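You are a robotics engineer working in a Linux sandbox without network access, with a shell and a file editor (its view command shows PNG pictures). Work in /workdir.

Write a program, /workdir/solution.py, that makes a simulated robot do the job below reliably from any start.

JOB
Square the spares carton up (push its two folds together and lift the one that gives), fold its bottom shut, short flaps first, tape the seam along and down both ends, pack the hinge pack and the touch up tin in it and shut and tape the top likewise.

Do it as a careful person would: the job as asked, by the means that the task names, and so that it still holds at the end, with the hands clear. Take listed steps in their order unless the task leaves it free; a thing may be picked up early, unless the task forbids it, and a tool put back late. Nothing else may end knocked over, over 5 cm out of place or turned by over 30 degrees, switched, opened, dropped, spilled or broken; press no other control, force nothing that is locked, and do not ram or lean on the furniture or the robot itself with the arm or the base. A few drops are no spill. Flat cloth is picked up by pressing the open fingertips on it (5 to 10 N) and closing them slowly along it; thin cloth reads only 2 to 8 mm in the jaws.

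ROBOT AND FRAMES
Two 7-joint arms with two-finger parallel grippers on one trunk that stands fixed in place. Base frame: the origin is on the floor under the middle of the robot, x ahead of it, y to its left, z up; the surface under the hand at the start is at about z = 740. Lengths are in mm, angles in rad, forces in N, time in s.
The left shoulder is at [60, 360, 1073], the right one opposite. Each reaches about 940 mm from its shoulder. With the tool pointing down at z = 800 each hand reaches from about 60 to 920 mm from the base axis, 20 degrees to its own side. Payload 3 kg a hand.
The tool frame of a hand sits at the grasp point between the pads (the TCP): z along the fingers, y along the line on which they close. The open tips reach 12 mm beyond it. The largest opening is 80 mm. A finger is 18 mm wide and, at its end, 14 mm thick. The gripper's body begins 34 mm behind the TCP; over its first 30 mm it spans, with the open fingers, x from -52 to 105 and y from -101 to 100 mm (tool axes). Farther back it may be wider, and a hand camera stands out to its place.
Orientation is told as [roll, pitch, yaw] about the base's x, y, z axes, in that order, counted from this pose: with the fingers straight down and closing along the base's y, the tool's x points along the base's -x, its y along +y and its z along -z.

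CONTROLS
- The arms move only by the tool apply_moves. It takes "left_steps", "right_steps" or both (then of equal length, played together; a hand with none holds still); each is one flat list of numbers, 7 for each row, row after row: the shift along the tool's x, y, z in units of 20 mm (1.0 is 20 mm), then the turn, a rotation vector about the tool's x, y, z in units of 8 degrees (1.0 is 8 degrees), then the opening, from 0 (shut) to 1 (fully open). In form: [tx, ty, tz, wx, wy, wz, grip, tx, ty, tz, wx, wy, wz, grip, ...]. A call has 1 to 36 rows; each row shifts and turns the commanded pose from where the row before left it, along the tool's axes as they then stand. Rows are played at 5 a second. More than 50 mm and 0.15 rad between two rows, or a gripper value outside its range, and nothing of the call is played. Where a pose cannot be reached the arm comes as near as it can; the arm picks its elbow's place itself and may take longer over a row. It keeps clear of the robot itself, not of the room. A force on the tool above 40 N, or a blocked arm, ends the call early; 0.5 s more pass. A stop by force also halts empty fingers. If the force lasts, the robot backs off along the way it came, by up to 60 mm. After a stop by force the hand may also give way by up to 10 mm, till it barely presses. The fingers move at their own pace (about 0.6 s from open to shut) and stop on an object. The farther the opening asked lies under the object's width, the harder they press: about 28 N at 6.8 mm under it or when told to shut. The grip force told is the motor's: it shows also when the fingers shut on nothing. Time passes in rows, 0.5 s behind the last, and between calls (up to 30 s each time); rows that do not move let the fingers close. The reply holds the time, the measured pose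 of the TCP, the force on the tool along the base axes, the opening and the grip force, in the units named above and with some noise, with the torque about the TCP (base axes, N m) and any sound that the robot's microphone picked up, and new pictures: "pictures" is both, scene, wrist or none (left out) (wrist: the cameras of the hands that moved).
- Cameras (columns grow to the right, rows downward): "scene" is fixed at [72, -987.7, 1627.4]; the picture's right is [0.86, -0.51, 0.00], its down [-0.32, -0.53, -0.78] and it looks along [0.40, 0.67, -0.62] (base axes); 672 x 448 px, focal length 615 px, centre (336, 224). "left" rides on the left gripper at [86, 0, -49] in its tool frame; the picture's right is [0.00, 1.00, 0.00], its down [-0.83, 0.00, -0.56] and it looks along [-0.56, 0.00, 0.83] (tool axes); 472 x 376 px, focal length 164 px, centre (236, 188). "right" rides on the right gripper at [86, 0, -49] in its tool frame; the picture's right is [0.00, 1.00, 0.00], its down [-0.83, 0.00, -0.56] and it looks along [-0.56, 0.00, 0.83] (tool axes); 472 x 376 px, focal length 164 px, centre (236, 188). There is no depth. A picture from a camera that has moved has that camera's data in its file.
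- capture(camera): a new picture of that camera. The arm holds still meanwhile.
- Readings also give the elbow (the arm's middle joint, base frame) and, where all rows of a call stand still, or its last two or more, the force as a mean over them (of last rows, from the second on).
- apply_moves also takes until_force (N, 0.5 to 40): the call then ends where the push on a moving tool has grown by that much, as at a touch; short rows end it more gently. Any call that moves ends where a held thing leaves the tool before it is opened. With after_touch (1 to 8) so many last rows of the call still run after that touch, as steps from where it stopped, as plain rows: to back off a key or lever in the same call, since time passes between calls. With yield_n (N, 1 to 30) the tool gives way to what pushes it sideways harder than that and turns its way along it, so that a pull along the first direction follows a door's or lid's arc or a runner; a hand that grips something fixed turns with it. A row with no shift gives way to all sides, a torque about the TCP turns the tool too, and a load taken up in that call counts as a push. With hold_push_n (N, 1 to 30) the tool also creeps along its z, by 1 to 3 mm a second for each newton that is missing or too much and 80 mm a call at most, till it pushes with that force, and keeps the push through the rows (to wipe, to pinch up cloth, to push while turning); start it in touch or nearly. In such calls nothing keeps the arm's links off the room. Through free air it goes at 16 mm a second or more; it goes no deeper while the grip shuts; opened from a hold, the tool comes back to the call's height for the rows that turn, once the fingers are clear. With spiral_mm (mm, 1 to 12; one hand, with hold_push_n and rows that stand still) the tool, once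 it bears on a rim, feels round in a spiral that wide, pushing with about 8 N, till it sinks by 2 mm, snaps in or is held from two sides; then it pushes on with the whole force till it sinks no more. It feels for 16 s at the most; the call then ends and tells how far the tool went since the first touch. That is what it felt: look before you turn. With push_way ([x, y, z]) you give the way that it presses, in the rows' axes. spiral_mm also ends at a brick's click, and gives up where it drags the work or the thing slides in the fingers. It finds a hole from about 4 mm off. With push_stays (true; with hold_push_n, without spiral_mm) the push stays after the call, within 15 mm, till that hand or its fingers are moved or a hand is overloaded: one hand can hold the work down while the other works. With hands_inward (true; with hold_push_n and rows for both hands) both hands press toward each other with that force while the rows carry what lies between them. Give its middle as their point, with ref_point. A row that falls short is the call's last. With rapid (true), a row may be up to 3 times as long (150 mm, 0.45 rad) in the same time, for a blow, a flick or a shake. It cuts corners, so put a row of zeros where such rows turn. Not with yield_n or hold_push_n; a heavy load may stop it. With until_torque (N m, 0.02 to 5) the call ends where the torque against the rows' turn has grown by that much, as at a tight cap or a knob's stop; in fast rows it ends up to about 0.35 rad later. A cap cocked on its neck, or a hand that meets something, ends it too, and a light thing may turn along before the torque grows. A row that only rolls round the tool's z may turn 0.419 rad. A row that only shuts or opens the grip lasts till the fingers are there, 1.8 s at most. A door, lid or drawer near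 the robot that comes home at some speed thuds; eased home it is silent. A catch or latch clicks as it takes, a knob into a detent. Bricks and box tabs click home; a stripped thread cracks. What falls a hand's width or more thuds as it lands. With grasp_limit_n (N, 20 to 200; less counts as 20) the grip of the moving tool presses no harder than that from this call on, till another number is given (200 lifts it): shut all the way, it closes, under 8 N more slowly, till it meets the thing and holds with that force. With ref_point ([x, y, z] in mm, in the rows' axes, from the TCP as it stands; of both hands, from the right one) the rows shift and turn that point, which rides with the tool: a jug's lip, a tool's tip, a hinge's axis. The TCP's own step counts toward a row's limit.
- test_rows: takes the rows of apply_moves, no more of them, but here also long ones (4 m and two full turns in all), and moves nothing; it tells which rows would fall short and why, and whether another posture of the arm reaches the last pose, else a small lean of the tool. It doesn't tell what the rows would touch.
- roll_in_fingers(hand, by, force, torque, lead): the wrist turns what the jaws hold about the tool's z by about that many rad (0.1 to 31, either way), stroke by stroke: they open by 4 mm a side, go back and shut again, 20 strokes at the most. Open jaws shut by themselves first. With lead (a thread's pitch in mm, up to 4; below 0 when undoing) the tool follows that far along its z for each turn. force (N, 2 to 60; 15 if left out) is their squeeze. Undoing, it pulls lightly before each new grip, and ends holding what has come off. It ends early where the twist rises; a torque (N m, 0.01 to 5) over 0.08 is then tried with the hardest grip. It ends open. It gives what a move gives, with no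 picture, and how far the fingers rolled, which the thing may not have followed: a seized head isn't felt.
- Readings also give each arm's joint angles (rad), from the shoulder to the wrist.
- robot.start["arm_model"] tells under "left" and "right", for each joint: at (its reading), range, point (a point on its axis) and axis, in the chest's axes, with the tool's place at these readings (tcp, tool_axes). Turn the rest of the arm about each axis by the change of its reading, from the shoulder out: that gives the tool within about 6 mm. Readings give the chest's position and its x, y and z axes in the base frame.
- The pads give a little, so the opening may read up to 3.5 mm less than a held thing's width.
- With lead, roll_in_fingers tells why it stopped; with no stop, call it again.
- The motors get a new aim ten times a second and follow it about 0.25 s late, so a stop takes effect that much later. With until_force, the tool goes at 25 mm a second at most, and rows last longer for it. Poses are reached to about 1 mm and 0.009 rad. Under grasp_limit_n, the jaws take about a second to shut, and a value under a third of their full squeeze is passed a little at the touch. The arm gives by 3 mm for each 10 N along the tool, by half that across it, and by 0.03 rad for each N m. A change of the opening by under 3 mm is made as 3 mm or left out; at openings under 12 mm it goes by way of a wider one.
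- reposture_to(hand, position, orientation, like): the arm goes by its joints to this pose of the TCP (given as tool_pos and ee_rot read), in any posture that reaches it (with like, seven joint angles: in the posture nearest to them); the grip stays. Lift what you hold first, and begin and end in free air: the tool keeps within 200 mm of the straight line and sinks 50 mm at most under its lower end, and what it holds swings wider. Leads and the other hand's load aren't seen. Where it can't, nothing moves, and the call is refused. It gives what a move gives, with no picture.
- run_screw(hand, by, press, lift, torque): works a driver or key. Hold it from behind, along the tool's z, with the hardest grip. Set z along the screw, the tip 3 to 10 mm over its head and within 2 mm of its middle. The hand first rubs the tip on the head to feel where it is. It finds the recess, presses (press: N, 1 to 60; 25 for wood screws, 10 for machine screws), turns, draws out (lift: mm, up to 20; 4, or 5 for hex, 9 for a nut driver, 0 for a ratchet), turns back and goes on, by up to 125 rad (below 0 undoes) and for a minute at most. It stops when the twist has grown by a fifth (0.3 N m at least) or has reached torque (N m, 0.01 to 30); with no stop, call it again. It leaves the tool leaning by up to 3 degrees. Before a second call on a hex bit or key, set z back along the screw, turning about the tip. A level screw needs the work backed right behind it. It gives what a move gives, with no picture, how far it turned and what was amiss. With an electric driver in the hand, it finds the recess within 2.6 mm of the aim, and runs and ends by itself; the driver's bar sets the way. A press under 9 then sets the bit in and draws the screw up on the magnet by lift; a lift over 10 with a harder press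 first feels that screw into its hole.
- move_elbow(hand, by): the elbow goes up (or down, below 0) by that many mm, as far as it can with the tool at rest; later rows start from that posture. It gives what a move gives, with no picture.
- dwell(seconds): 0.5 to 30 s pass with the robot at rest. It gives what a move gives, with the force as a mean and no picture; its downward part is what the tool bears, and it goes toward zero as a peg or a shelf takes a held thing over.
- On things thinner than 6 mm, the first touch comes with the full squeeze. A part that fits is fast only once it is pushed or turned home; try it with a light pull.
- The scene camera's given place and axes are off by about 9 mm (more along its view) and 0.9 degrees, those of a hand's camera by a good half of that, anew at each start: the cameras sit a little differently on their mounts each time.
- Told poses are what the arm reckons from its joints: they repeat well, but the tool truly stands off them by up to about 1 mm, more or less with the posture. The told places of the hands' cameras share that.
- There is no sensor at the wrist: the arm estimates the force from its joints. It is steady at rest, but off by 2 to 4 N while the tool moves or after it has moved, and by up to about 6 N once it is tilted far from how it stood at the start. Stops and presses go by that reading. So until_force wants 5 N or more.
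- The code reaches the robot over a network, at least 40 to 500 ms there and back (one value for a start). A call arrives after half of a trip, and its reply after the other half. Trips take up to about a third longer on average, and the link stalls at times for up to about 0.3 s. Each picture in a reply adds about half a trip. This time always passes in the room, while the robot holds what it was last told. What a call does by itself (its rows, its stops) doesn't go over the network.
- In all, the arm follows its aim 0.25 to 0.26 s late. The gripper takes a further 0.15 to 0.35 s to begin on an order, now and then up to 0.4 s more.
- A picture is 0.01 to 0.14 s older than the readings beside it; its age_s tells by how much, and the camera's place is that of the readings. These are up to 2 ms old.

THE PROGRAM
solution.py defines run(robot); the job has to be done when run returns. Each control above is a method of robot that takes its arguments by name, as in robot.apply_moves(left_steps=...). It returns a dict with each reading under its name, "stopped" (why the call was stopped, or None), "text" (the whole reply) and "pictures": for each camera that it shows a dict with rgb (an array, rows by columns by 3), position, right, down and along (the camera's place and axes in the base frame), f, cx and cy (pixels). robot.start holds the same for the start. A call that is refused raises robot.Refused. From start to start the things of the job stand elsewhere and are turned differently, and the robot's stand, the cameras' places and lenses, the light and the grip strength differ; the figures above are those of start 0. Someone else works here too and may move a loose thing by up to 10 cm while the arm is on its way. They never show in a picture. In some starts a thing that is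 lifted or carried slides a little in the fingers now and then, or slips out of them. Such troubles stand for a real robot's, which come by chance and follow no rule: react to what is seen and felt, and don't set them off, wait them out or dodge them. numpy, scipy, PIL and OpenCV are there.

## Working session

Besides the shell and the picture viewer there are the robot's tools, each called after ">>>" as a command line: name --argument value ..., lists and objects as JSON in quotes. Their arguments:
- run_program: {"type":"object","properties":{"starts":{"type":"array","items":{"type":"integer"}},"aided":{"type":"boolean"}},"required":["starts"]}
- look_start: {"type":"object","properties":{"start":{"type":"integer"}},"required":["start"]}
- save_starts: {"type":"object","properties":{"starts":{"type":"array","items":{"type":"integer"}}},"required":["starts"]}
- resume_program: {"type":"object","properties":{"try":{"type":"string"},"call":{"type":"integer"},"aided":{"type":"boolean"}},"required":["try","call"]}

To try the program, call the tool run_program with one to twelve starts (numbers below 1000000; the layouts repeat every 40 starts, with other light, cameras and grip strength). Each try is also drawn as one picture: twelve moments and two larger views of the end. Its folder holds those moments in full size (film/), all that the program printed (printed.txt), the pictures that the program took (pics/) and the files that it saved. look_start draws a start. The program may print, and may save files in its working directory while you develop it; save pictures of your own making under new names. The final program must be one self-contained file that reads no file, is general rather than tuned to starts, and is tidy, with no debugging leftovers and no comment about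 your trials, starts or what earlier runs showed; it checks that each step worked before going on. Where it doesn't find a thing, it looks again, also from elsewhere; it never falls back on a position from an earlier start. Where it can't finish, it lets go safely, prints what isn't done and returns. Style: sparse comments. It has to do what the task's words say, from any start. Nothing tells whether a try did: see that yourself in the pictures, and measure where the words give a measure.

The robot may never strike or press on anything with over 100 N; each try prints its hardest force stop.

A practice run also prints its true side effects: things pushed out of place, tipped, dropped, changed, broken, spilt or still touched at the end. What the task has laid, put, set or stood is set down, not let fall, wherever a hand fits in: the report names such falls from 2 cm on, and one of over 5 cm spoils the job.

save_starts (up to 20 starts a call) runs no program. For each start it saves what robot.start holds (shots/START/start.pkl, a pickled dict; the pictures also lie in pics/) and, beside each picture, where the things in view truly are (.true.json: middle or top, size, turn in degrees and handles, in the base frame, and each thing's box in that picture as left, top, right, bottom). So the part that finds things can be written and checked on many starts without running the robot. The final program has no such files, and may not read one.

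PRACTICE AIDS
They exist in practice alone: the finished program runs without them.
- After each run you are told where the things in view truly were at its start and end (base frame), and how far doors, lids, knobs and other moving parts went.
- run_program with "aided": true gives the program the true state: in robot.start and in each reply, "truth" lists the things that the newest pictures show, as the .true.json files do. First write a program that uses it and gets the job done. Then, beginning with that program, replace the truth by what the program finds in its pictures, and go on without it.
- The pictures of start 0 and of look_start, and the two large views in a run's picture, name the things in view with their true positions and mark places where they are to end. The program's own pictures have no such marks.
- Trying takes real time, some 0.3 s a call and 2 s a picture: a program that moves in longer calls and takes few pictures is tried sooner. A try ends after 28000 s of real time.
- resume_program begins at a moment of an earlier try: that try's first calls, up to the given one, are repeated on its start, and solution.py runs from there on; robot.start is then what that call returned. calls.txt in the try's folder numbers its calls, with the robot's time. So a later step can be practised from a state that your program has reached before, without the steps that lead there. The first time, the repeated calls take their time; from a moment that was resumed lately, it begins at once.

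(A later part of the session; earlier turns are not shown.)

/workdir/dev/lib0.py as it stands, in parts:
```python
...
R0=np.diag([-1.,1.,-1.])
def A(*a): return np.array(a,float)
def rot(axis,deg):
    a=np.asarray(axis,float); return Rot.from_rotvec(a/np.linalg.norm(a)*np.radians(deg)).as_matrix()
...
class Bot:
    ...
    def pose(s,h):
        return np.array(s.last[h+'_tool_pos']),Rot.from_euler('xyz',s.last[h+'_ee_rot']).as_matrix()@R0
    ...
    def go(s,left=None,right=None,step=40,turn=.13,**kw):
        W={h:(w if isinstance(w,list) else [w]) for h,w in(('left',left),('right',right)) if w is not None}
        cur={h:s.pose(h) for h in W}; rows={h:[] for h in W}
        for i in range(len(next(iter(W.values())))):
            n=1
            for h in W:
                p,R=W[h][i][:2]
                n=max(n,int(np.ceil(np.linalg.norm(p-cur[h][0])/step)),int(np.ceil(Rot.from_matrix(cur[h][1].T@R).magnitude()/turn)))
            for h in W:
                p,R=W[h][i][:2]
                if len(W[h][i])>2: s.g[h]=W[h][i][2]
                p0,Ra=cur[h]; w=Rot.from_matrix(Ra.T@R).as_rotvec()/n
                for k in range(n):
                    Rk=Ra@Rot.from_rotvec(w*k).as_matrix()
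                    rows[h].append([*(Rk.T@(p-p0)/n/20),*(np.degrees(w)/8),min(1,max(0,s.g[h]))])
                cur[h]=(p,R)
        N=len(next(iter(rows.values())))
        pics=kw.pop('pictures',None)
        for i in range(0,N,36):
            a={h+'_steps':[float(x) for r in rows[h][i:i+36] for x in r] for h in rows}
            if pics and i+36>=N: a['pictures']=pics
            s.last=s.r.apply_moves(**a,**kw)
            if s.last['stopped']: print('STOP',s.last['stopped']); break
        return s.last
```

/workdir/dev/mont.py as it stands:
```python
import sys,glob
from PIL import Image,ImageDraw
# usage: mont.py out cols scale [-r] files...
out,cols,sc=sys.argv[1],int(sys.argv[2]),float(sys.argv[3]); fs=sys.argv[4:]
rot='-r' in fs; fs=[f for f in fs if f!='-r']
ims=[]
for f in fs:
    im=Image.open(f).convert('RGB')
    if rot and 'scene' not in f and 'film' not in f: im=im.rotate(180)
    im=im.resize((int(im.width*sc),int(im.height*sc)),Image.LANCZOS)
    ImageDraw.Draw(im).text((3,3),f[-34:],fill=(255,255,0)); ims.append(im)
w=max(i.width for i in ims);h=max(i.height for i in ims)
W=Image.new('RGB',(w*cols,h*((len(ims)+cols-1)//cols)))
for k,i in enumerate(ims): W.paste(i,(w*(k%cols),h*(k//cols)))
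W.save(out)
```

View /workdir/v/a.png

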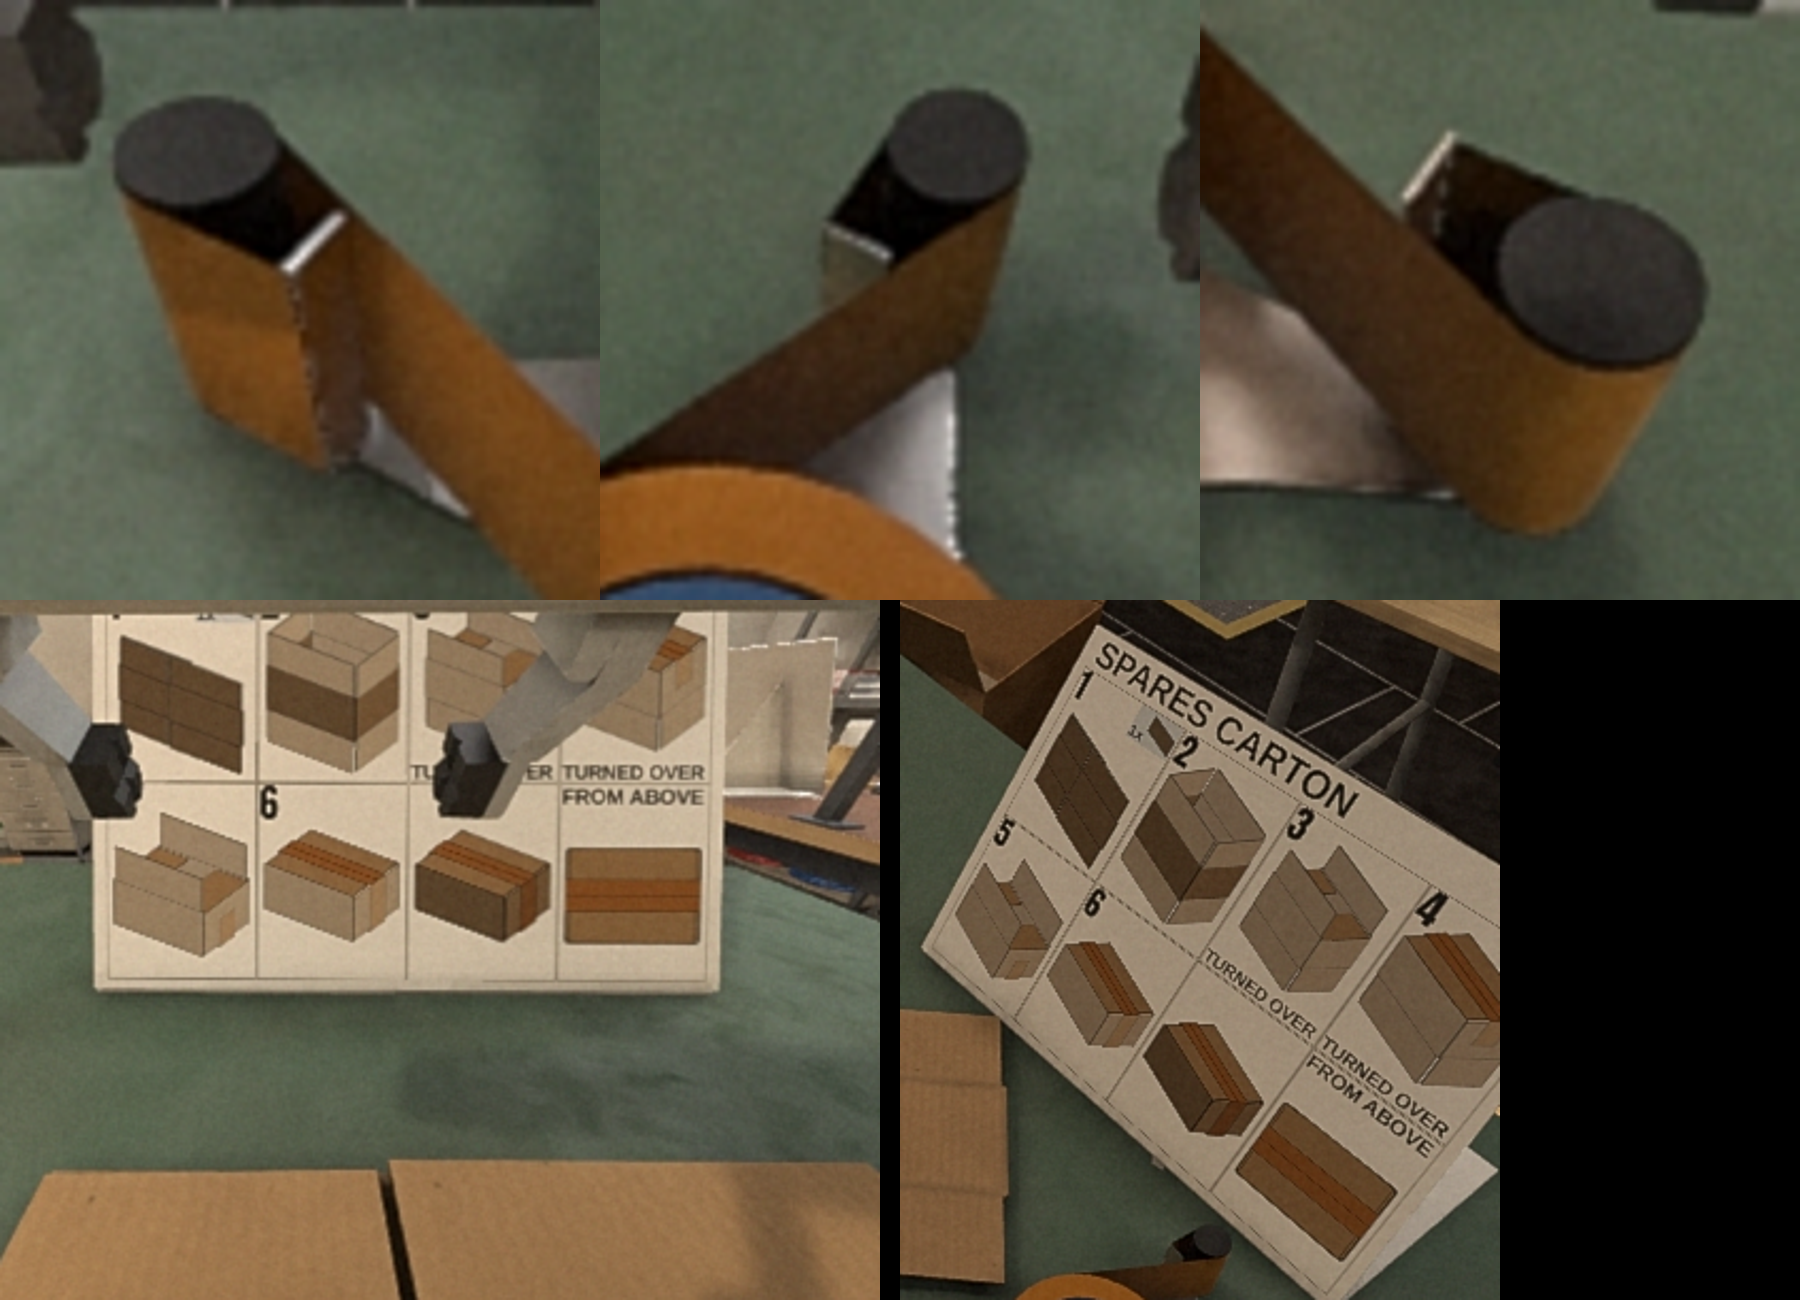

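View /workdir/runs/003_start29/film.png

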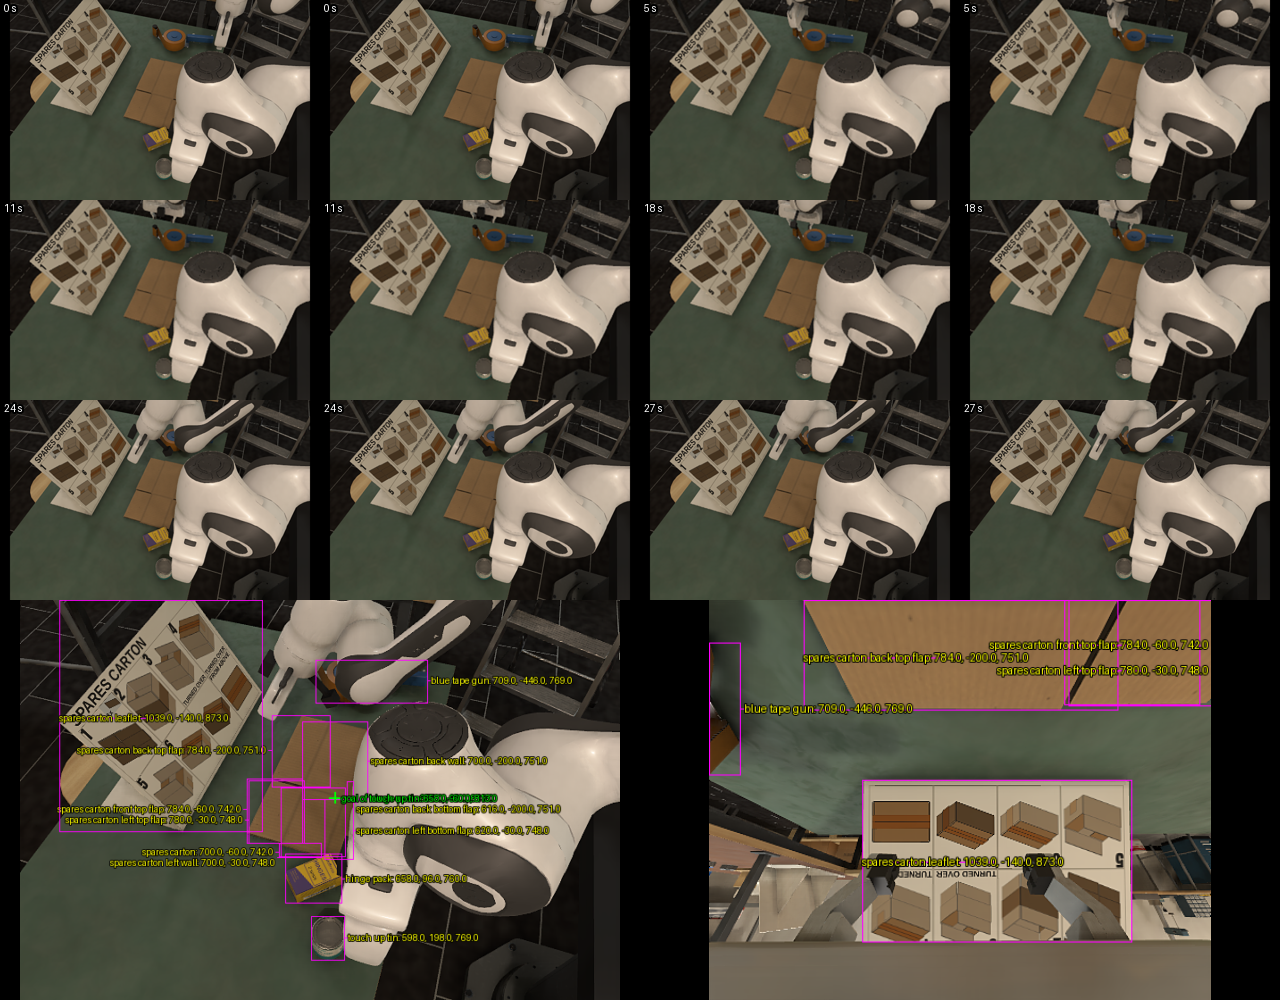

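```bash
cd /workdir; python3 - <<'E'
import pickle,numpy as np,cv2
from PIL import Image
def proj(c,P):
    d=P-np.array(c['position']); z=d@np.array(c['along'])
    return c['cx']+c['f']*(d@np.array(c['right']))/z, c['cy']+c['f']*(d@np.array(c['down']))/z,z
xs=np.arange(1200,400,-4.); ys=np.arange(700,-800,-4.)
P=np.stack([*np.meshgrid(xs,ys,indexing='ij'),np.full((len(xs),len(ys)),745.)],-1)
W=np.zeros((200*8,380*5,3),np.uint8)
for s in range(40):
    d=pickle.load(open(f'shots/{s}/start.pkl','rb'))
    out=np.zeros(P.shape,np.uint8);best=np.full(P.shape[:2],1e9)
    for k in['left','right']:
        c=d['pictures'][k];u,v,z=proj(c,P)
        im=cv2.remap(np.array(c['rgb'],np.uint8),u.astype('f4'),v.astype('f4'),cv2.INTER_LINEAR)
        sc=np.abs(P[...,1]-c['position'][1])+1e4*((u<0)|(u>471))
        m=sc<best;out[m]=im[m];best[m]=sc[m]
    cv2.putText(out,str(s),(3,20),0,.7,(255,255,0),2)
    cv2.drawMarker(out,(175,137),(255,0,255),markerSize=8)
    W[s//5*200:s//5*200+200,s%5*380:s%5*380+375]=out
    c=d['pictures']['scene']
    print(s,np.round(c['position']),round(c['f']),'|',round(d['pictures']['left']['f']),np.round(d['left_tool_pos']),np.round(d['right_tool_pos']),d['chest position'][2], (np.array(d['pictures']['left']['position'])-d['left_tool_pos']).round(), np.round(d['pictures']['left']['along'],2))
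Image.fromarray(W).save('v/a.png')
E
python3 -c "
import pkgutil; print([m.name for m in pkgutil.iter_modules() if 'site-packages' in str(m.module_finder)])"
```

```text
0 [  72. -988. 1627.] 615 | 164 [ 521.  140. 1073.] [ 497. -345. 1054.] 1072.9 [-86.   0.  49.] [ 0.56  0.   -0.83]
1 [  31. -802. 1545.] 615 | 164 [ 551.  324. 1046.] [ 605. -197. 1017.] 1073.1 [-86.  -0.  49.] [ 0.56 -0.   -0.83]
2 [ 606.  722. 1295.] 603 | 164 [ 550.  274. 1047.] [ 581. -224. 1078.] 1073.0 [-86.   0.  49.] [ 0.56 -0.   -0.83]
3 [ 466.   68. 1754.] 615 | 164 [ 512.  290. 1054.] [ 557. -216. 1067.] 1072.9 [-86.  -0.  49.] [ 0.56  0.   -0.83]
4 [ 460.   97. 1757.] 522 | 164 [ 595.  274. 1013.] [ 501. -162.  998.] 1073.2 [-86.  -0.  49.] [ 0.56  0.   -0.83]
5 [ 418. -664. 1531.] 615 | 164 [ 552.  196. 1065.] [ 494. -285. 1076.] 1073.0 [-86.  -0.  49.] [ 0.56 -0.   -0.83]
6 [ 407.  193. 1668.] 537 | 164 [ 576.  337. 1026.] [ 611. -164. 1047.] 1073.0 [-86.  -0.  49.] [ 0.56  0.   -0.83]
7 [ 366. -665. 1556.] 615 | 164 [ 540.  221. 1020.] [ 479. -273.  988.] 1072.8 [-86.  -0.  49.] [ 0.56  0.   -0.83]
8 [ 256.  600. 1346.] 615 | 164 [ 627.  224. 1059.] [ 507. -232. 1049.] 1072.8 [-86.   0.  49.] [ 0.56  0.   -0.83]
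9 [  307. -1222.  1919.] 615 | 164 [ 524.  184. 1074.] [ 583. -339. 1072.] 1073.2 [-86.   0.  49.] [ 0.56 -0.   -0.83]
10 [ 717. -694. 1478.] 514 | 164 [ 640.  153. 1025.] [ 498. -223.  996.] 1072.9 [-86.   0.  49.] [ 0.56 -0.   -0.83]
11 [ 325. -934. 1710.] 615 | 164 [506. 176. 998.] [ 604. -279. 1042.] 1073.0 [-86.  -0.  50.] [ 0.56 -0.   -0.83]
12 [ 516.  681. 1414.] 615 | 164 [ 464.  276. 1048.] [ 494. -199. 1036.] 1073.0 [-86.  -0.  49.] [ 0.56  0.   -0.83]
13 [ 542. -676. 1416.] 509 | 164 [ 517.  188. 1039.] [ 500. -173. 1057.] 1073.1 [-86.  -0.  49.] [ 0.56 -0.   -0.83]
14 [  416. -1159.  1495.] 615 | 164 [575. 132. 999.] [ 553. -382. 1022.] 1073.0 [-86.   0.  49.] [ 0.56 -0.   -0.83]
15 [  124. -1094.  2050.] 615 | 164 [ 538.  202. 1004.] [ 584. -317. 1067.] 1073.0 [-87.   0.  48.] [ 0.56  0.   -0.83]
16 [ 564.  557. 1494.] 587 | 164 [ 525.  290. 1049.] [ 562. -196. 1070.] 1073.1 [-86.  -0.  49.] [ 0.56  0.   -0.83]
17 [   73. -1000.  2058.] 615 | 164 [ 637.  256. 1028.] [ 585. -327. 1009.] 1073.0 [-86.   0.  49.] [ 0.56  0.   -0.83]
18 [ 363. -746. 1447.] 590 | 164 [667. 166. 997.] [ 565. -334. 1072.] 1073.0 [-86.  -0.  49.] [ 0.56  0.   -0.83]
19 [ 541. -801. 1396.] 538 | 164 [606. 276. 982.] [ 550. -234. 1039.] 1073.0 [-86.   0.  49.] [ 0.56  0.   -0.83]
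20 [ 529. -696. 1491.] 544 | 164 [ 560.  223. 1026.] [ 456. -300. 1062.] 1072.9 [-86.   0.  49.] [ 0.56  0.   -0.83]
21 [ 327. 1050. 1587.] 615 | 164 [ 533.  371. 1062.] [ 480.  -64. 1034.] 1073.1 [-86.   0.  49.] [ 0.56  0.   -0.83]
22 [ 271. -779. 1802.] 615 | 164 [ 469.  238. 1021.] [ 633. -245. 1043.] 1073.1 [-86.   0.  50.] [ 0.56  0.   -0.83]
23 [ 604. -513. 1493.] 516 | 164 [ 566.  293. 1053.] [530. -80. 991.] 1073.1 [-86.  -0.  49.] [ 0.56  0.   -0.83]
24 [ 528. -625. 1552.] 544 | 164 [ 511.  167. 1044.] [ 474. -239.  981.] 1072.9 [-86.   0.  50.] [ 0.56 -0.   -0.83]
25 [ 398. -689. 1417.] 583 | 164 [ 665.  172. 1045.] [ 450. -276.  986.] 1073.0 [-86.  -0.  49.] [ 0.56  0.   -0.83]
26 [ 383. -662. 1474.] 572 | 164 [ 471.  216. 1077.] [ 480. -184. 1069.] 1073.1 [-86.  -0.  49.] [ 0.56  0.   -0.83]
27 [ 464.  748. 1323.] 568 | 164 [ 458.  302. 1014.] [ 669. -163. 1026.] 1073.2 [-86.   0.  49.] [ 0.56  0.   -0.83]
28 [  -74. -1385.  2280.] 615 | 164 [ 537.  304. 1078.] [ 676. -141.  993.] 1072.9 [-85.   0.  49.] [ 0.56  0.   -0.83]
29 [ 526.  462. 1570.] 532 | 164 [ 530.  207. 1023.] [ 523. -224. 1012.] 1072.9 [-86.   0.  49.] [ 0.56 -0.   -0.83]
30 [ 470. -727. 1418.] 531 | 164 [ 567.  211. 1012.] [ 496. -295. 1002.] 1072.9 [-87.   0.  49.] [ 0.56 -0.   -0.83]
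31 [ 235. -964. 1690.] 615 | 164 [ 652.  129. 1080.] [ 516. -282. 1077.] 1073.1 [-87.  -0.  49.] [ 0.56  0.   -0.83]
32 [ 130. 1766. 2099.] 615 | 164 [ 542.  423. 1042.] [ 662.  -31. 1055.] 1072.9 [-86.   0.  49.] [ 0.56 -0.   -0.83]
33 [ 216. -647. 1368.] 584 | 164 [ 642.  273. 1039.] [ 596. -261. 1087.] 1073.1 [-86.  -0.  49.] [ 0.56  0.   -0.83]
34 [ 206. -694. 1387.] 615 | 164 [563. 139. 984.] [ 513. -314. 1081.] 1072.9 [-86.   0.  49.] [ 0.56 -0.   -0.83]
35 [ 356.  -72. 1731.] 517 | 164 [ 565.  215. 1022.] [ 513. -311.  998.] 1072.9 [-86.   0.  49.] [ 0.56 -0.   -0.83]
36 [ 156.  769. 1624.] 615 | 164 [307. 699. 992.] [ 533. -126. 1056.] 1072.9 [-87.   0.  49.] [ 0.56  0.   -0.83]
37 [ 342. -900. 1552.] 615 | 164 [ 574.  333. 1040.] [ 575. -216. 1079.] 1072.9 [-86.  -1.  49.] [ 0.56  0.   -0.83]
38 [ 161. -902. 1619.] 615 | 164 [ 556.  162. 1081.] [ 564. -307. 1080.] 1073.1 [-87.   0.  49.] [ 0.56 -0.   -0.83]
39 [ 236. -898. 1656.] 615 | 164 [ 667.  167. 1010.] [ 506. -293. 1009.] 1073.1 [-86.   0.  49.] [ 0.56 -0.   -0.83]
['OpenGL', 'PIL', 'absl', 'etils', 'fsspec', 'glfw', 'importlib_resources', 'mujoco', 'numpy', 'scipy', 'typing_extensions', 'zipp']
```

View /workdir/v/a.png

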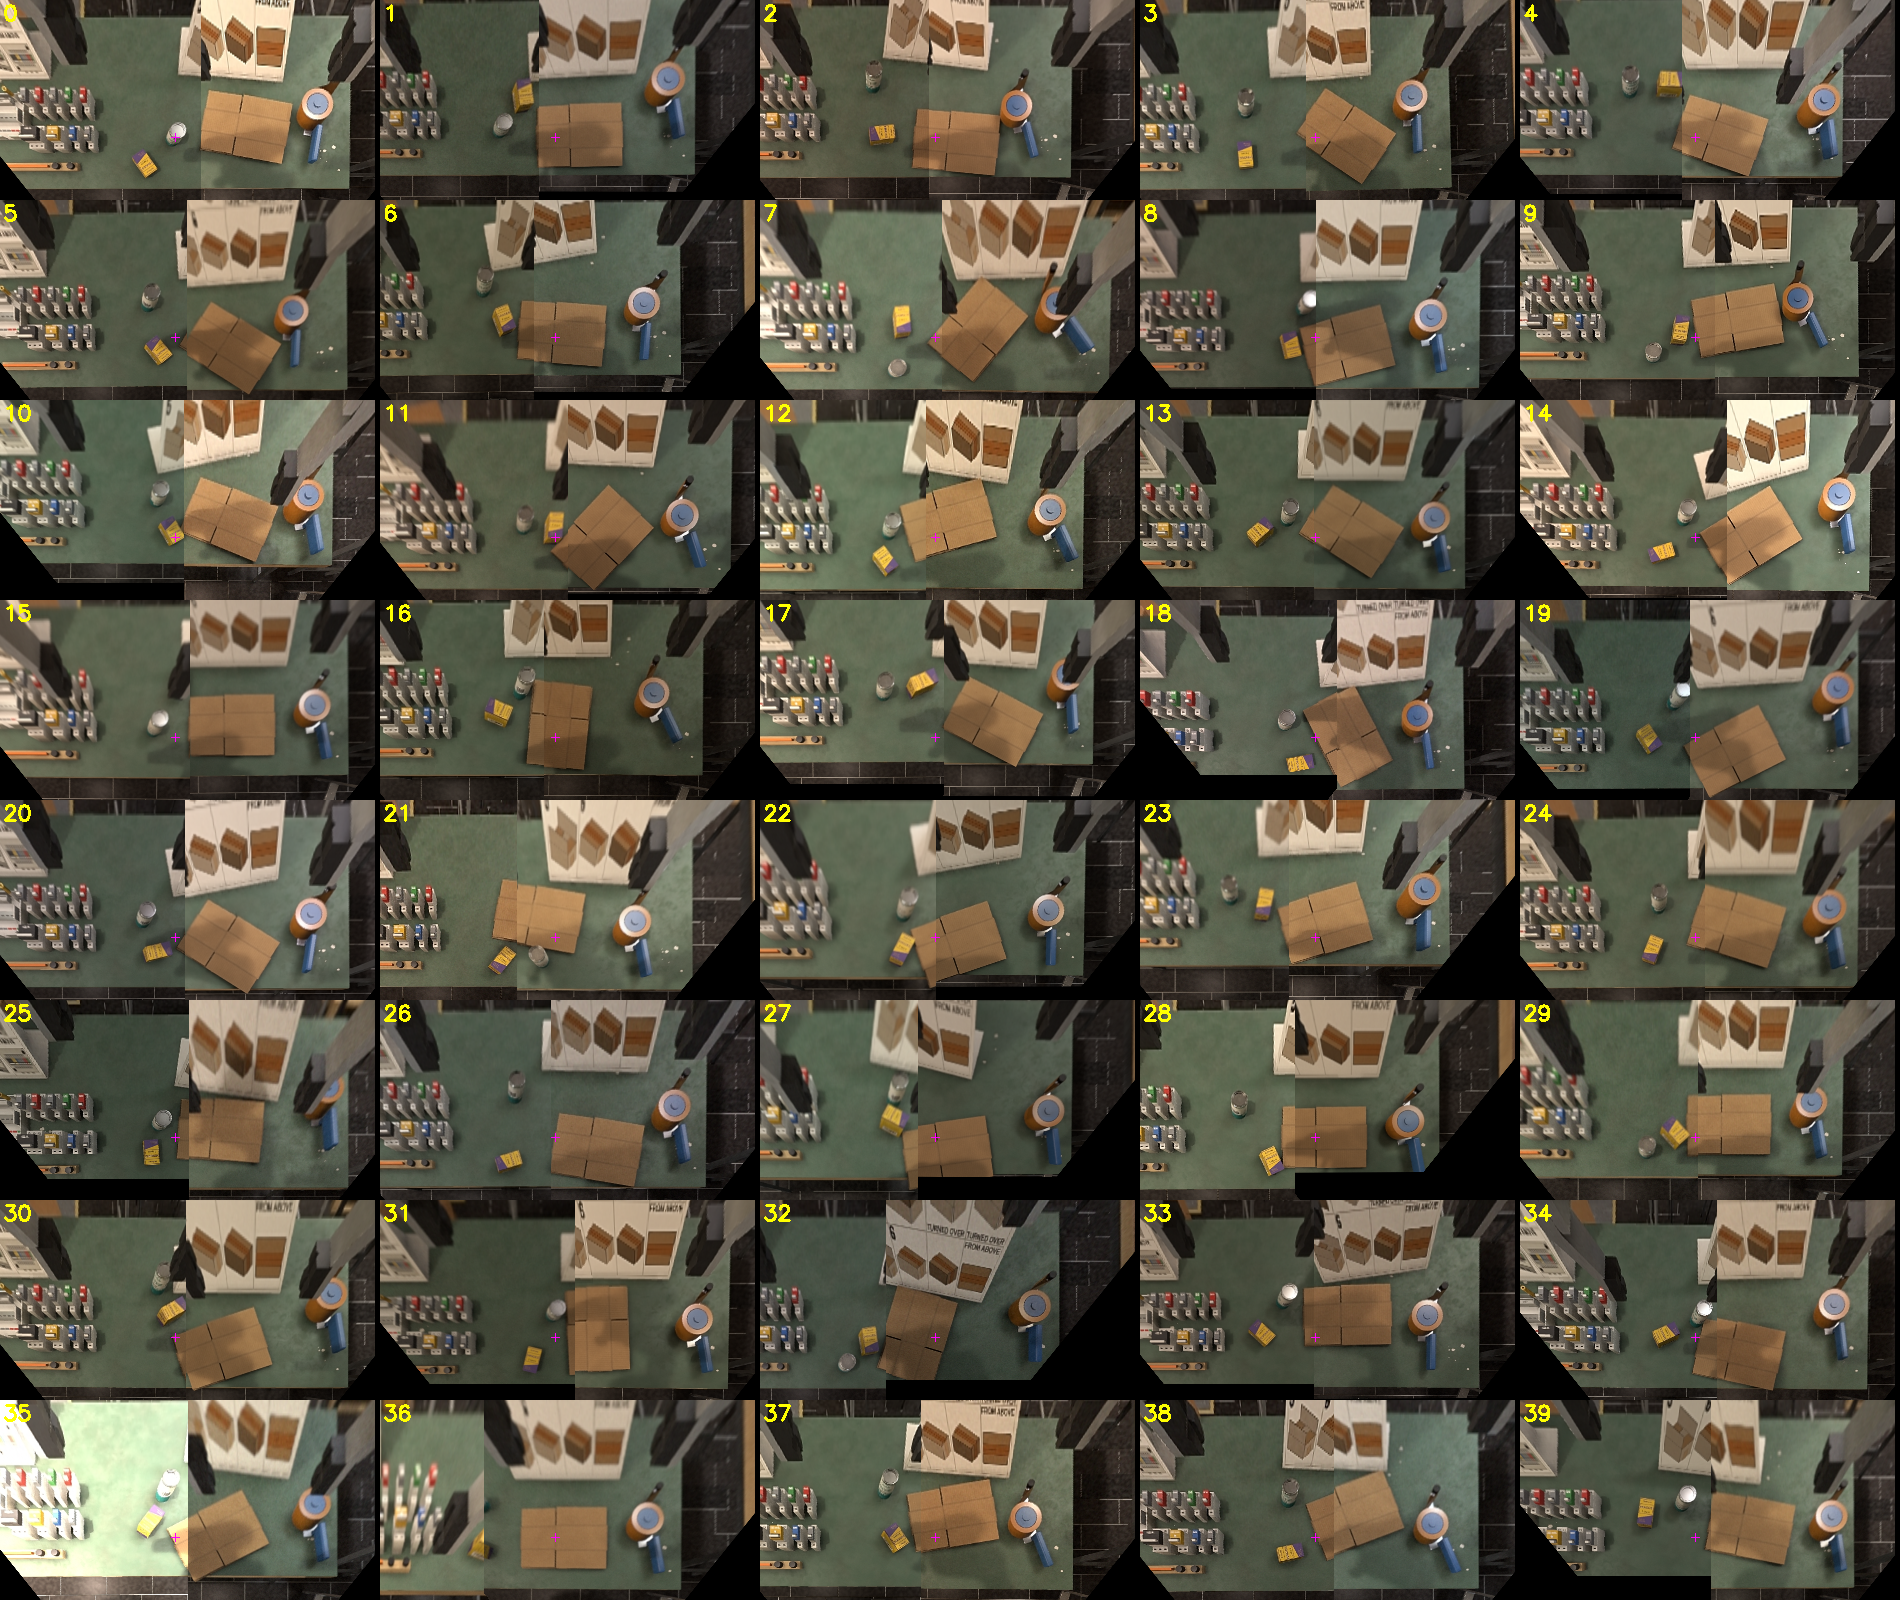

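```bash
cd /workdir; cat dev/lib0.py > solution.py; cat >> solution.py <<'E'
def run(robot):
    b=Bot(robot)
    RL=rot(X,-55.8)@rot(Z,-90)@R0
    b.go(left=(A(560,100,1060),RL),right=(A(560,-120,980),R0,0))
    r=b.go(left=(A(560,50,1060),RL),pictures='both'); print(r['text'])
    r=b.go(right=(A(560,-120,980),rot(Z,90)@R0,0),left=(A(560,50,1060),RL),pictures='wrist'); print(r['text'])
    r=b.go(right=(A(560,-120,980),rot(Z,-90)@R0,1),left=(A(560,50,1060),RL),pictures='wrist'); print(r['text'])
    b.go(left=(A(450,400,1100),R0),right=(A(560,-120,980),R0,0))
    P=A(525,-20,0)
    def touch(R,z0,name):
        b.go(right=[(b.pose('right')[0]+25*Z,b.pose('right')[1]),(P+Z*(z0+25),R),(P+Z*z0,R)])
        r=b.go(right=(P+Z*735,R),step=4,until_force=6)
        p,Rm=b.pose('right'); print(name,'h',round(p[2]-740,1),'down in tool',(Rm.T@-Z).round(3),'F',r['right_wrist_force'],'T',r['right_ft_torque'])
        return r
    r=touch(R0,770,'0');print(r['text'])
    for i in range(4):
        r=robot.apply_moves(right_steps=[0,0,.1,0,0,0,0]);print(r['right_tool_pos'],r['right_wrist_force'])
        r=robot.apply_moves(right_steps=[0,0,0,0,0,0,0]);print('  ',r['right_tool_pos'],r['right_wrist_force'])
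    b.last=r
    for t in(15,25,35,45,60): touch(rot(Y,-t)@R0,740+max(25,115*np.sin(np.radians(t))-34*np.cos(np.radians(t))+8),f'cam{t}')
    for t in(15,30,45,55,65,75): touch(rot(X,t)@rot(Z,-90)@R0,740+(25 if t<50 else 55),f'back{t}')
    b.go(right=(P+Z*900,R0))
    for t in(15,25,35,45,60): touch(rot(X,t)@R0,740+max(25,110*np.sin(np.radians(t))-34*np.cos(np.radians(t))+8),f'side{t}')
    b.go(right=(P+Z*900,R0))
E
```

```text
(no output)
```

>>> run_program --starts '[33]' --aided true

```text
start 33: the program ran to its end; ended at 93 s after 59 calls; force stops 0; side effects: none; picture: runs/004_start33/film.png
truly, at the start (base frame, mm): spares carton middle [736.0, -55.0, 742.0], turned -89.0 degrees; hinge pack middle [662.0, 218.0, 760.0], turned 137.0 degrees; spares carton inside top [694.0, -56.0, 813.0], turned -89.0 degrees; touch up tin middle [796.0, 127.0, 769.0], turned 160.0 degrees; circuit breaker middle [635.0, 375.0, 778.0], turned -90.0 degrees; circuit breaker middle [635.0, 425.0, 778.0], turned -90.0 degrees; circuit breaker middle [765.0, 390.0, 778.0], turned -90.0 degrees; circuit breaker middle [765.0, 440.0, 778.0], turned -90.0 degrees; fault current switch middle [635.0, 490.0, 778.0], turned -90.0 degrees; spares carton back bottom flap middle [656.0, -197.0, 751.0], turned to 0.0 degrees (shut 90.0, open 0.0); thumb screw middle [535.0, 460.0, 758.0], turned -90.0 degrees; spares carton right bottom flap middle [660.0, -227.0, 744.0], turned to -0.0 degrees (shut 90.0, open 0.0); circuit breaker middle [765.0, 490.0, 778.0], turned -90.0 degrees; spares carton back wall middle [740.0, -195.0, 751.0], turned to 178.0 degrees (shut 90.0, open 0.0); blue tape gun middle [674.0, -425.0, 769.0], turned 0.0 degrees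; spares carton right wall middle [740.0, -225.0, 744.0], turned to 2.0 degrees (shut 90.0, open 0.0)
truly, at the end (base frame, mm): hinge pack middle [662.0, 218.0, 760.0], turned 137.0 degrees; spares carton inside top [694.0, -56.0, 813.0], turned -89.0 degrees; touch up tin middle [796.0, 127.0, 769.0], turned 160.0 degrees; spares carton left bottom flap middle [656.0, -27.0, 748.0], turned to 0.0 degrees (shut 90.0, open 0.0); spares carton front bottom flap middle [653.0, -57.0, 742.0], turned to 0.0 degrees (shut 90.0, open 0.0); spares carton left wall middle [736.0, -25.0, 748.0], turned to 2.0 degrees (shut 90.0, open 0.0); spares carton back bottom flap middle [656.0, -197.0, 751.0], turned to 0.0 degrees (shut 90.0, open 0.0); spares carton back wall middle [740.0, -195.0, 751.0], turned to 178.0 degrees (shut 90.0, open 0.0); spares carton left top flap middle [816.0, -23.0, 748.0], turned to 0.0 degrees (shut 90.0, open 0.0); spares carton front top flap middle [820.0, -53.0, 742.0], turned to 0.0 degrees (shut 90.0, open 0.0); spares carton right wall middle [740.0, -225.0, 744.0], turned to 2.0 degrees (shut 90.0, open 0.0); circuit breaker middle [635.0, 375.0, 778.0], turned -90.0 degrees; spares carton back top flap middle [823.0, -193.0, 751.0], turned to 0.0 degrees (shut 90.0, open 0.0); spares carton right top flap middle [820.0, -223.0, 744.0], turned to -0.0 degrees (shut 90.0, open 0.0); circuit breaker middle [635.0, 425.0, 778.0], turned -90.0 degrees
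truly, parts that move: spares carton back bottom flap turns from 90 (shut) to 0 (open) degrees: 0 at the start, 0 to 0 on the way, 0 at the end; spares carton right bottom flap turns from 90 (shut) to 0 (open) degrees: -0 at the start, -0 to -0 on the way, -0 at the end; spares carton back wall turns from 90 (shut) to 0 (open) degrees: 178 at the start, 178 to 178 on the way, 178 at the end; spares carton right wall turns from 90 (shut) to 0 (open) degrees: 2 at the start, 2 to 2 on the way, 2 at the end; spares carton front bottom flap turns from 90 (shut) to 0 (open) degrees: 0 at the start, 0 to 0 on the way, 0 at the end; spares carton left bottom flap turns from 90 (shut) to 0 (open) degrees: 0 at the start, 0 to 0 on the way, 0 at the end; spares carton left wall turns from 90 (shut) to 0 (open) degrees: 2 at the start, 2 to 2 on the way, 2 at the end; spares carton back top flap turns from 90 (shut) to 0 (open) degrees: 0 at the start, 0 to 0 on the way, 0 at the end

right_elbow: [353.1, -500.1, 1040.9]
right joints allow a turn about the tool's z of: [5.585, 0.0]
chest position: [-0.1, -0.0, 1073.1]
chest axes: [[1.0, 0.0, 0.0], [0.0, 1.0, 0.0], [0.0, 0.0, 1.0]]
[525.7, -73.0, 932.3] [-0.8, 0.2, 2.1]
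   [525.8, -73.0, 932.4] [-0.8, 0.1, 2.1]
[525.8, -73.0, 930.3] [-0.6, -0.5, 1.1]
   [526.6, -73.3, 930.3] [-1.0, -0.2, 0.7]
[526.3, -73.4, 927.7] [-0.4, -0.2, 0.9]
   [526.2, -73.3, 927.9] [-0.6, 0.1, 1.0]
[526.4, -73.4, 926.1] [-0.2, 1.6, 1.0]
   [526.3, -73.4, 926.0] [-0.3, 1.6, 1.1]
cam15 h 165.7 down in tool [ 0.121 -0.058  0.991] F [-1.2, 1.1, 0.7] T [-0.3, -0.04, 0.08]
cam25 h 185.1 down in tool [ 0.133 -0.065  0.989] F [-1.0, 1.4, 2.3] T [-0.21, -0.21, 0.07]
cam35 h 182.1 down in tool [ 0.177 -0.079  0.981] F [-1.6, 0.0, 1.0] T [-0.02, -0.14, 0.08]
cam45 h 199.9 down in tool [ 0.191 -0.093  0.977] F [-0.6, 0.3, 1.4] T [-0.02, -0.19, -0.02]
cam60 h 201.9 down in tool [ 0.239 -0.122  0.963] F [-2.4, 0.3, 1.7] T [-0.17, -0.24, 0.0]
STOP stopped in row 5 (right hand): the force on the tool changed by as much as was asked; the commanded pose now lies on the row's line, as far along as the tool got
back15 h 14.4 down in tool [-0.257  0.003  0.966] F [-0.4, -1.2, 2.8] T [0.03, 0.1, -0.04]
STOP stopped in row 5 (right hand): the force on the tool changed by as much as was asked; the commanded pose now lies on the row's line, as far along as the tool got
back30 h 15.0 down in tool [-0.503 -0.002  0.864] F [-0.8, 0.4, 2.9] T [-0.26, -0.12, -0.06]
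STOP stopped in row 5 (right hand): the force on the tool changed by as much as was asked; the commanded pose now lies on the row's line, as far along as the tool got
back45 h 14.9 down in tool [-0.703  0.003  0.711] F [0.4, -2.2, 3.8] T [-0.19, 0.2, -0.16]
back55 h 41.3 down in tool [-0.753 -0.009  0.658] F [0.3, -1.7, 2.9] T [-0.29, 0.03, -0.1]
back65 h 62.0 down in tool [-0.793 -0.007  0.61 ] F [-0.5, 0.7, 1.7] T [-0.43, 0.24, -0.12]
back75 h 79.9 down in tool [-0.831 -0.008  0.556] F [-0.4, -1.0, 2.4] T [-0.19, -0.06, -0.15]
side15 h 104.0 down in tool [-0.812 -0.048  0.582] F [-0.9, 0.3, 2.9] T [-0.42, 0.09, -0.3]
side25 h 126.3 down in tool [-0.796 -0.078  0.601] F [0.2, -1.7, 1.9] T [-0.31, 0.02, -0.2]
side35 h 137.1 down in tool [-0.745 -0.196  0.638] F [0.1, -2.5, 1.6] T [-0.12, 0.03, -0.14]
side45 h 160.1 down in tool [-0.73  -0.232  0.642] F [0.1, -1.4, 2.3] T [-0.28, 0.05, 0.1]
side60 h 183.8 down in tool [-0.719 -0.263  0.643] F [1.9, -0.5, 2.0] T [-0.27, 0.18, 0.14]
```

```bash
cd /workdir; grep -v -E "torque|chest|width|grasp|wrist_f" runs/004_start33/printed.txt | head -50 | cut -c1-700; ls runs/004_start33/pics; python3 dev/mont.py v/a.png 2 1.8 -r $(ls runs/004_start33/pics/*left.png | tail -3) $(ls runs/004_start33/pics/*right.png | tail -2|head -1)
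```

```text
clock: 4.5
left_tool_pos: [560.0, 50.4, 1059.8]
left_ee_rot: [-0.005, -0.976, -1.567]
left_joint angles: [0.213, 0.056, 0.154, 2.192, 1.246, 0.946, -2.026]
left_elbow: [154.0, 327.0, 1384.2]
right_tool_pos: [559.3, -121.0, 979.3]
right_ee_rot: [-0.002, 0.002, 0.0]
right_joint angles: [0.237, 0.131, 0.213, 2.159, -0.037, 0.857, 0.471]
right_elbow: [174.1, -315.1, 1375.8]
left joints allow a turn about the tool's z of: [1.571, -4.014]
clock: 8.0
left_tool_pos: [559.9, 50.5, 1059.9]
left_ee_rot: [-0.004, -0.976, -1.567]
left_joint angles: [0.211, 0.054, 0.154, 2.192, 1.248, 0.948, -2.028]
left_elbow: [154.0, 327.0, 1384.2]
right_tool_pos: [560.7, -119.2, 980.8]
right_ee_rot: [0.0, -0.004, 1.571]
right_joint angles: [0.141, 0.136, 0.312, 2.154, -0.052, 0.859, -1.087]
right_elbow: [176.1, -317.9, 1376.0]
left joints allow a turn about the tool's z of: [1.571, -4.014]
right joints allow a turn about the tool's z of: [3.142, -2.618]
clock: 14.8
left_tool_pos: [559.7, 50.5, 1059.6]
left_ee_rot: [-0.004, -0.976, -1.567]
left_joint angles: [0.213, 0.054, 0.154, 2.194, 1.248, 0.946, -2.028]
left_elbow: [154.0, 327.0, 1384.2]
right_tool_pos: [559.5, -119.1, 980.5]
right_ee_rot: [0.003, 0.0, -1.571]
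right_joint angles: [-0.883, 0.862, 1.529, 2.087, -0.948, 1.213, -3.641]
right_elbow: [276.8, -495.0, 1275.9]
left joints allow a turn about the tool's z of: [1.571, -4.014]
right joints allow a turn about the tool's z of: [6.283, 0.0]
0 h 194.0 down in tool [ 0.046 -0.018  0.999] F [0.1, 1.3, 1.8] T [0.02, -0.1, 0.09]
clock: 28.2
left_tool_pos: [536.0, 125.3, 1068.3]
left_ee_rot: [-0.185, -0.773, -1.119]
left_joint angles: [0.176, -0.159, 0.136, 2.384, 1.084, 0.808, -1.628]
left_elbow: [88.8, 344.0, 1398.3]
right_tool_pos: [526.0, -73.2, 934.0]
right_ee_rot: [0.018, -0.046, -1.271]
right_joint angles: [-0.696, 1.73, 1.798, 2.103, -1.634, 1.878, -3.639]
right_elbow: [353.1, -500.1, 1040.9]
right joints allow a turn about the tool's z of: [5.585, 0.0]
[525.7, -73.0, 932.3] [-0.8, 0.2, 2.1]
   [525.8, -73.0, 932.4] [-0.8, 0.1, 2.1]
[525.8, -73.0, 930.3] [-0.6, -0.5, 1.1]
   [526.6, -73.3, 930.3] [-1.0, -0.2, 0.7]
[526.3, -73.4, 927.7] [-0.4, -0.2, 0.9]
   [526.2, -73.3, 927.9] [-0.6, 0.1, 1.0]
[526.4, -73.4, 926.1] [-0.2, 1.6, 1.0]
000_left.json
000_left.png
000_right.json
000_right.png
000_scene.json
000_scene.png
002_left.json
002_left.png
002_scene.json
002_scene.png
003_left.json
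003_left.png
003_right.json
003_right.png
004_left.json
004_left.png
004_right.json
004_right.png
```

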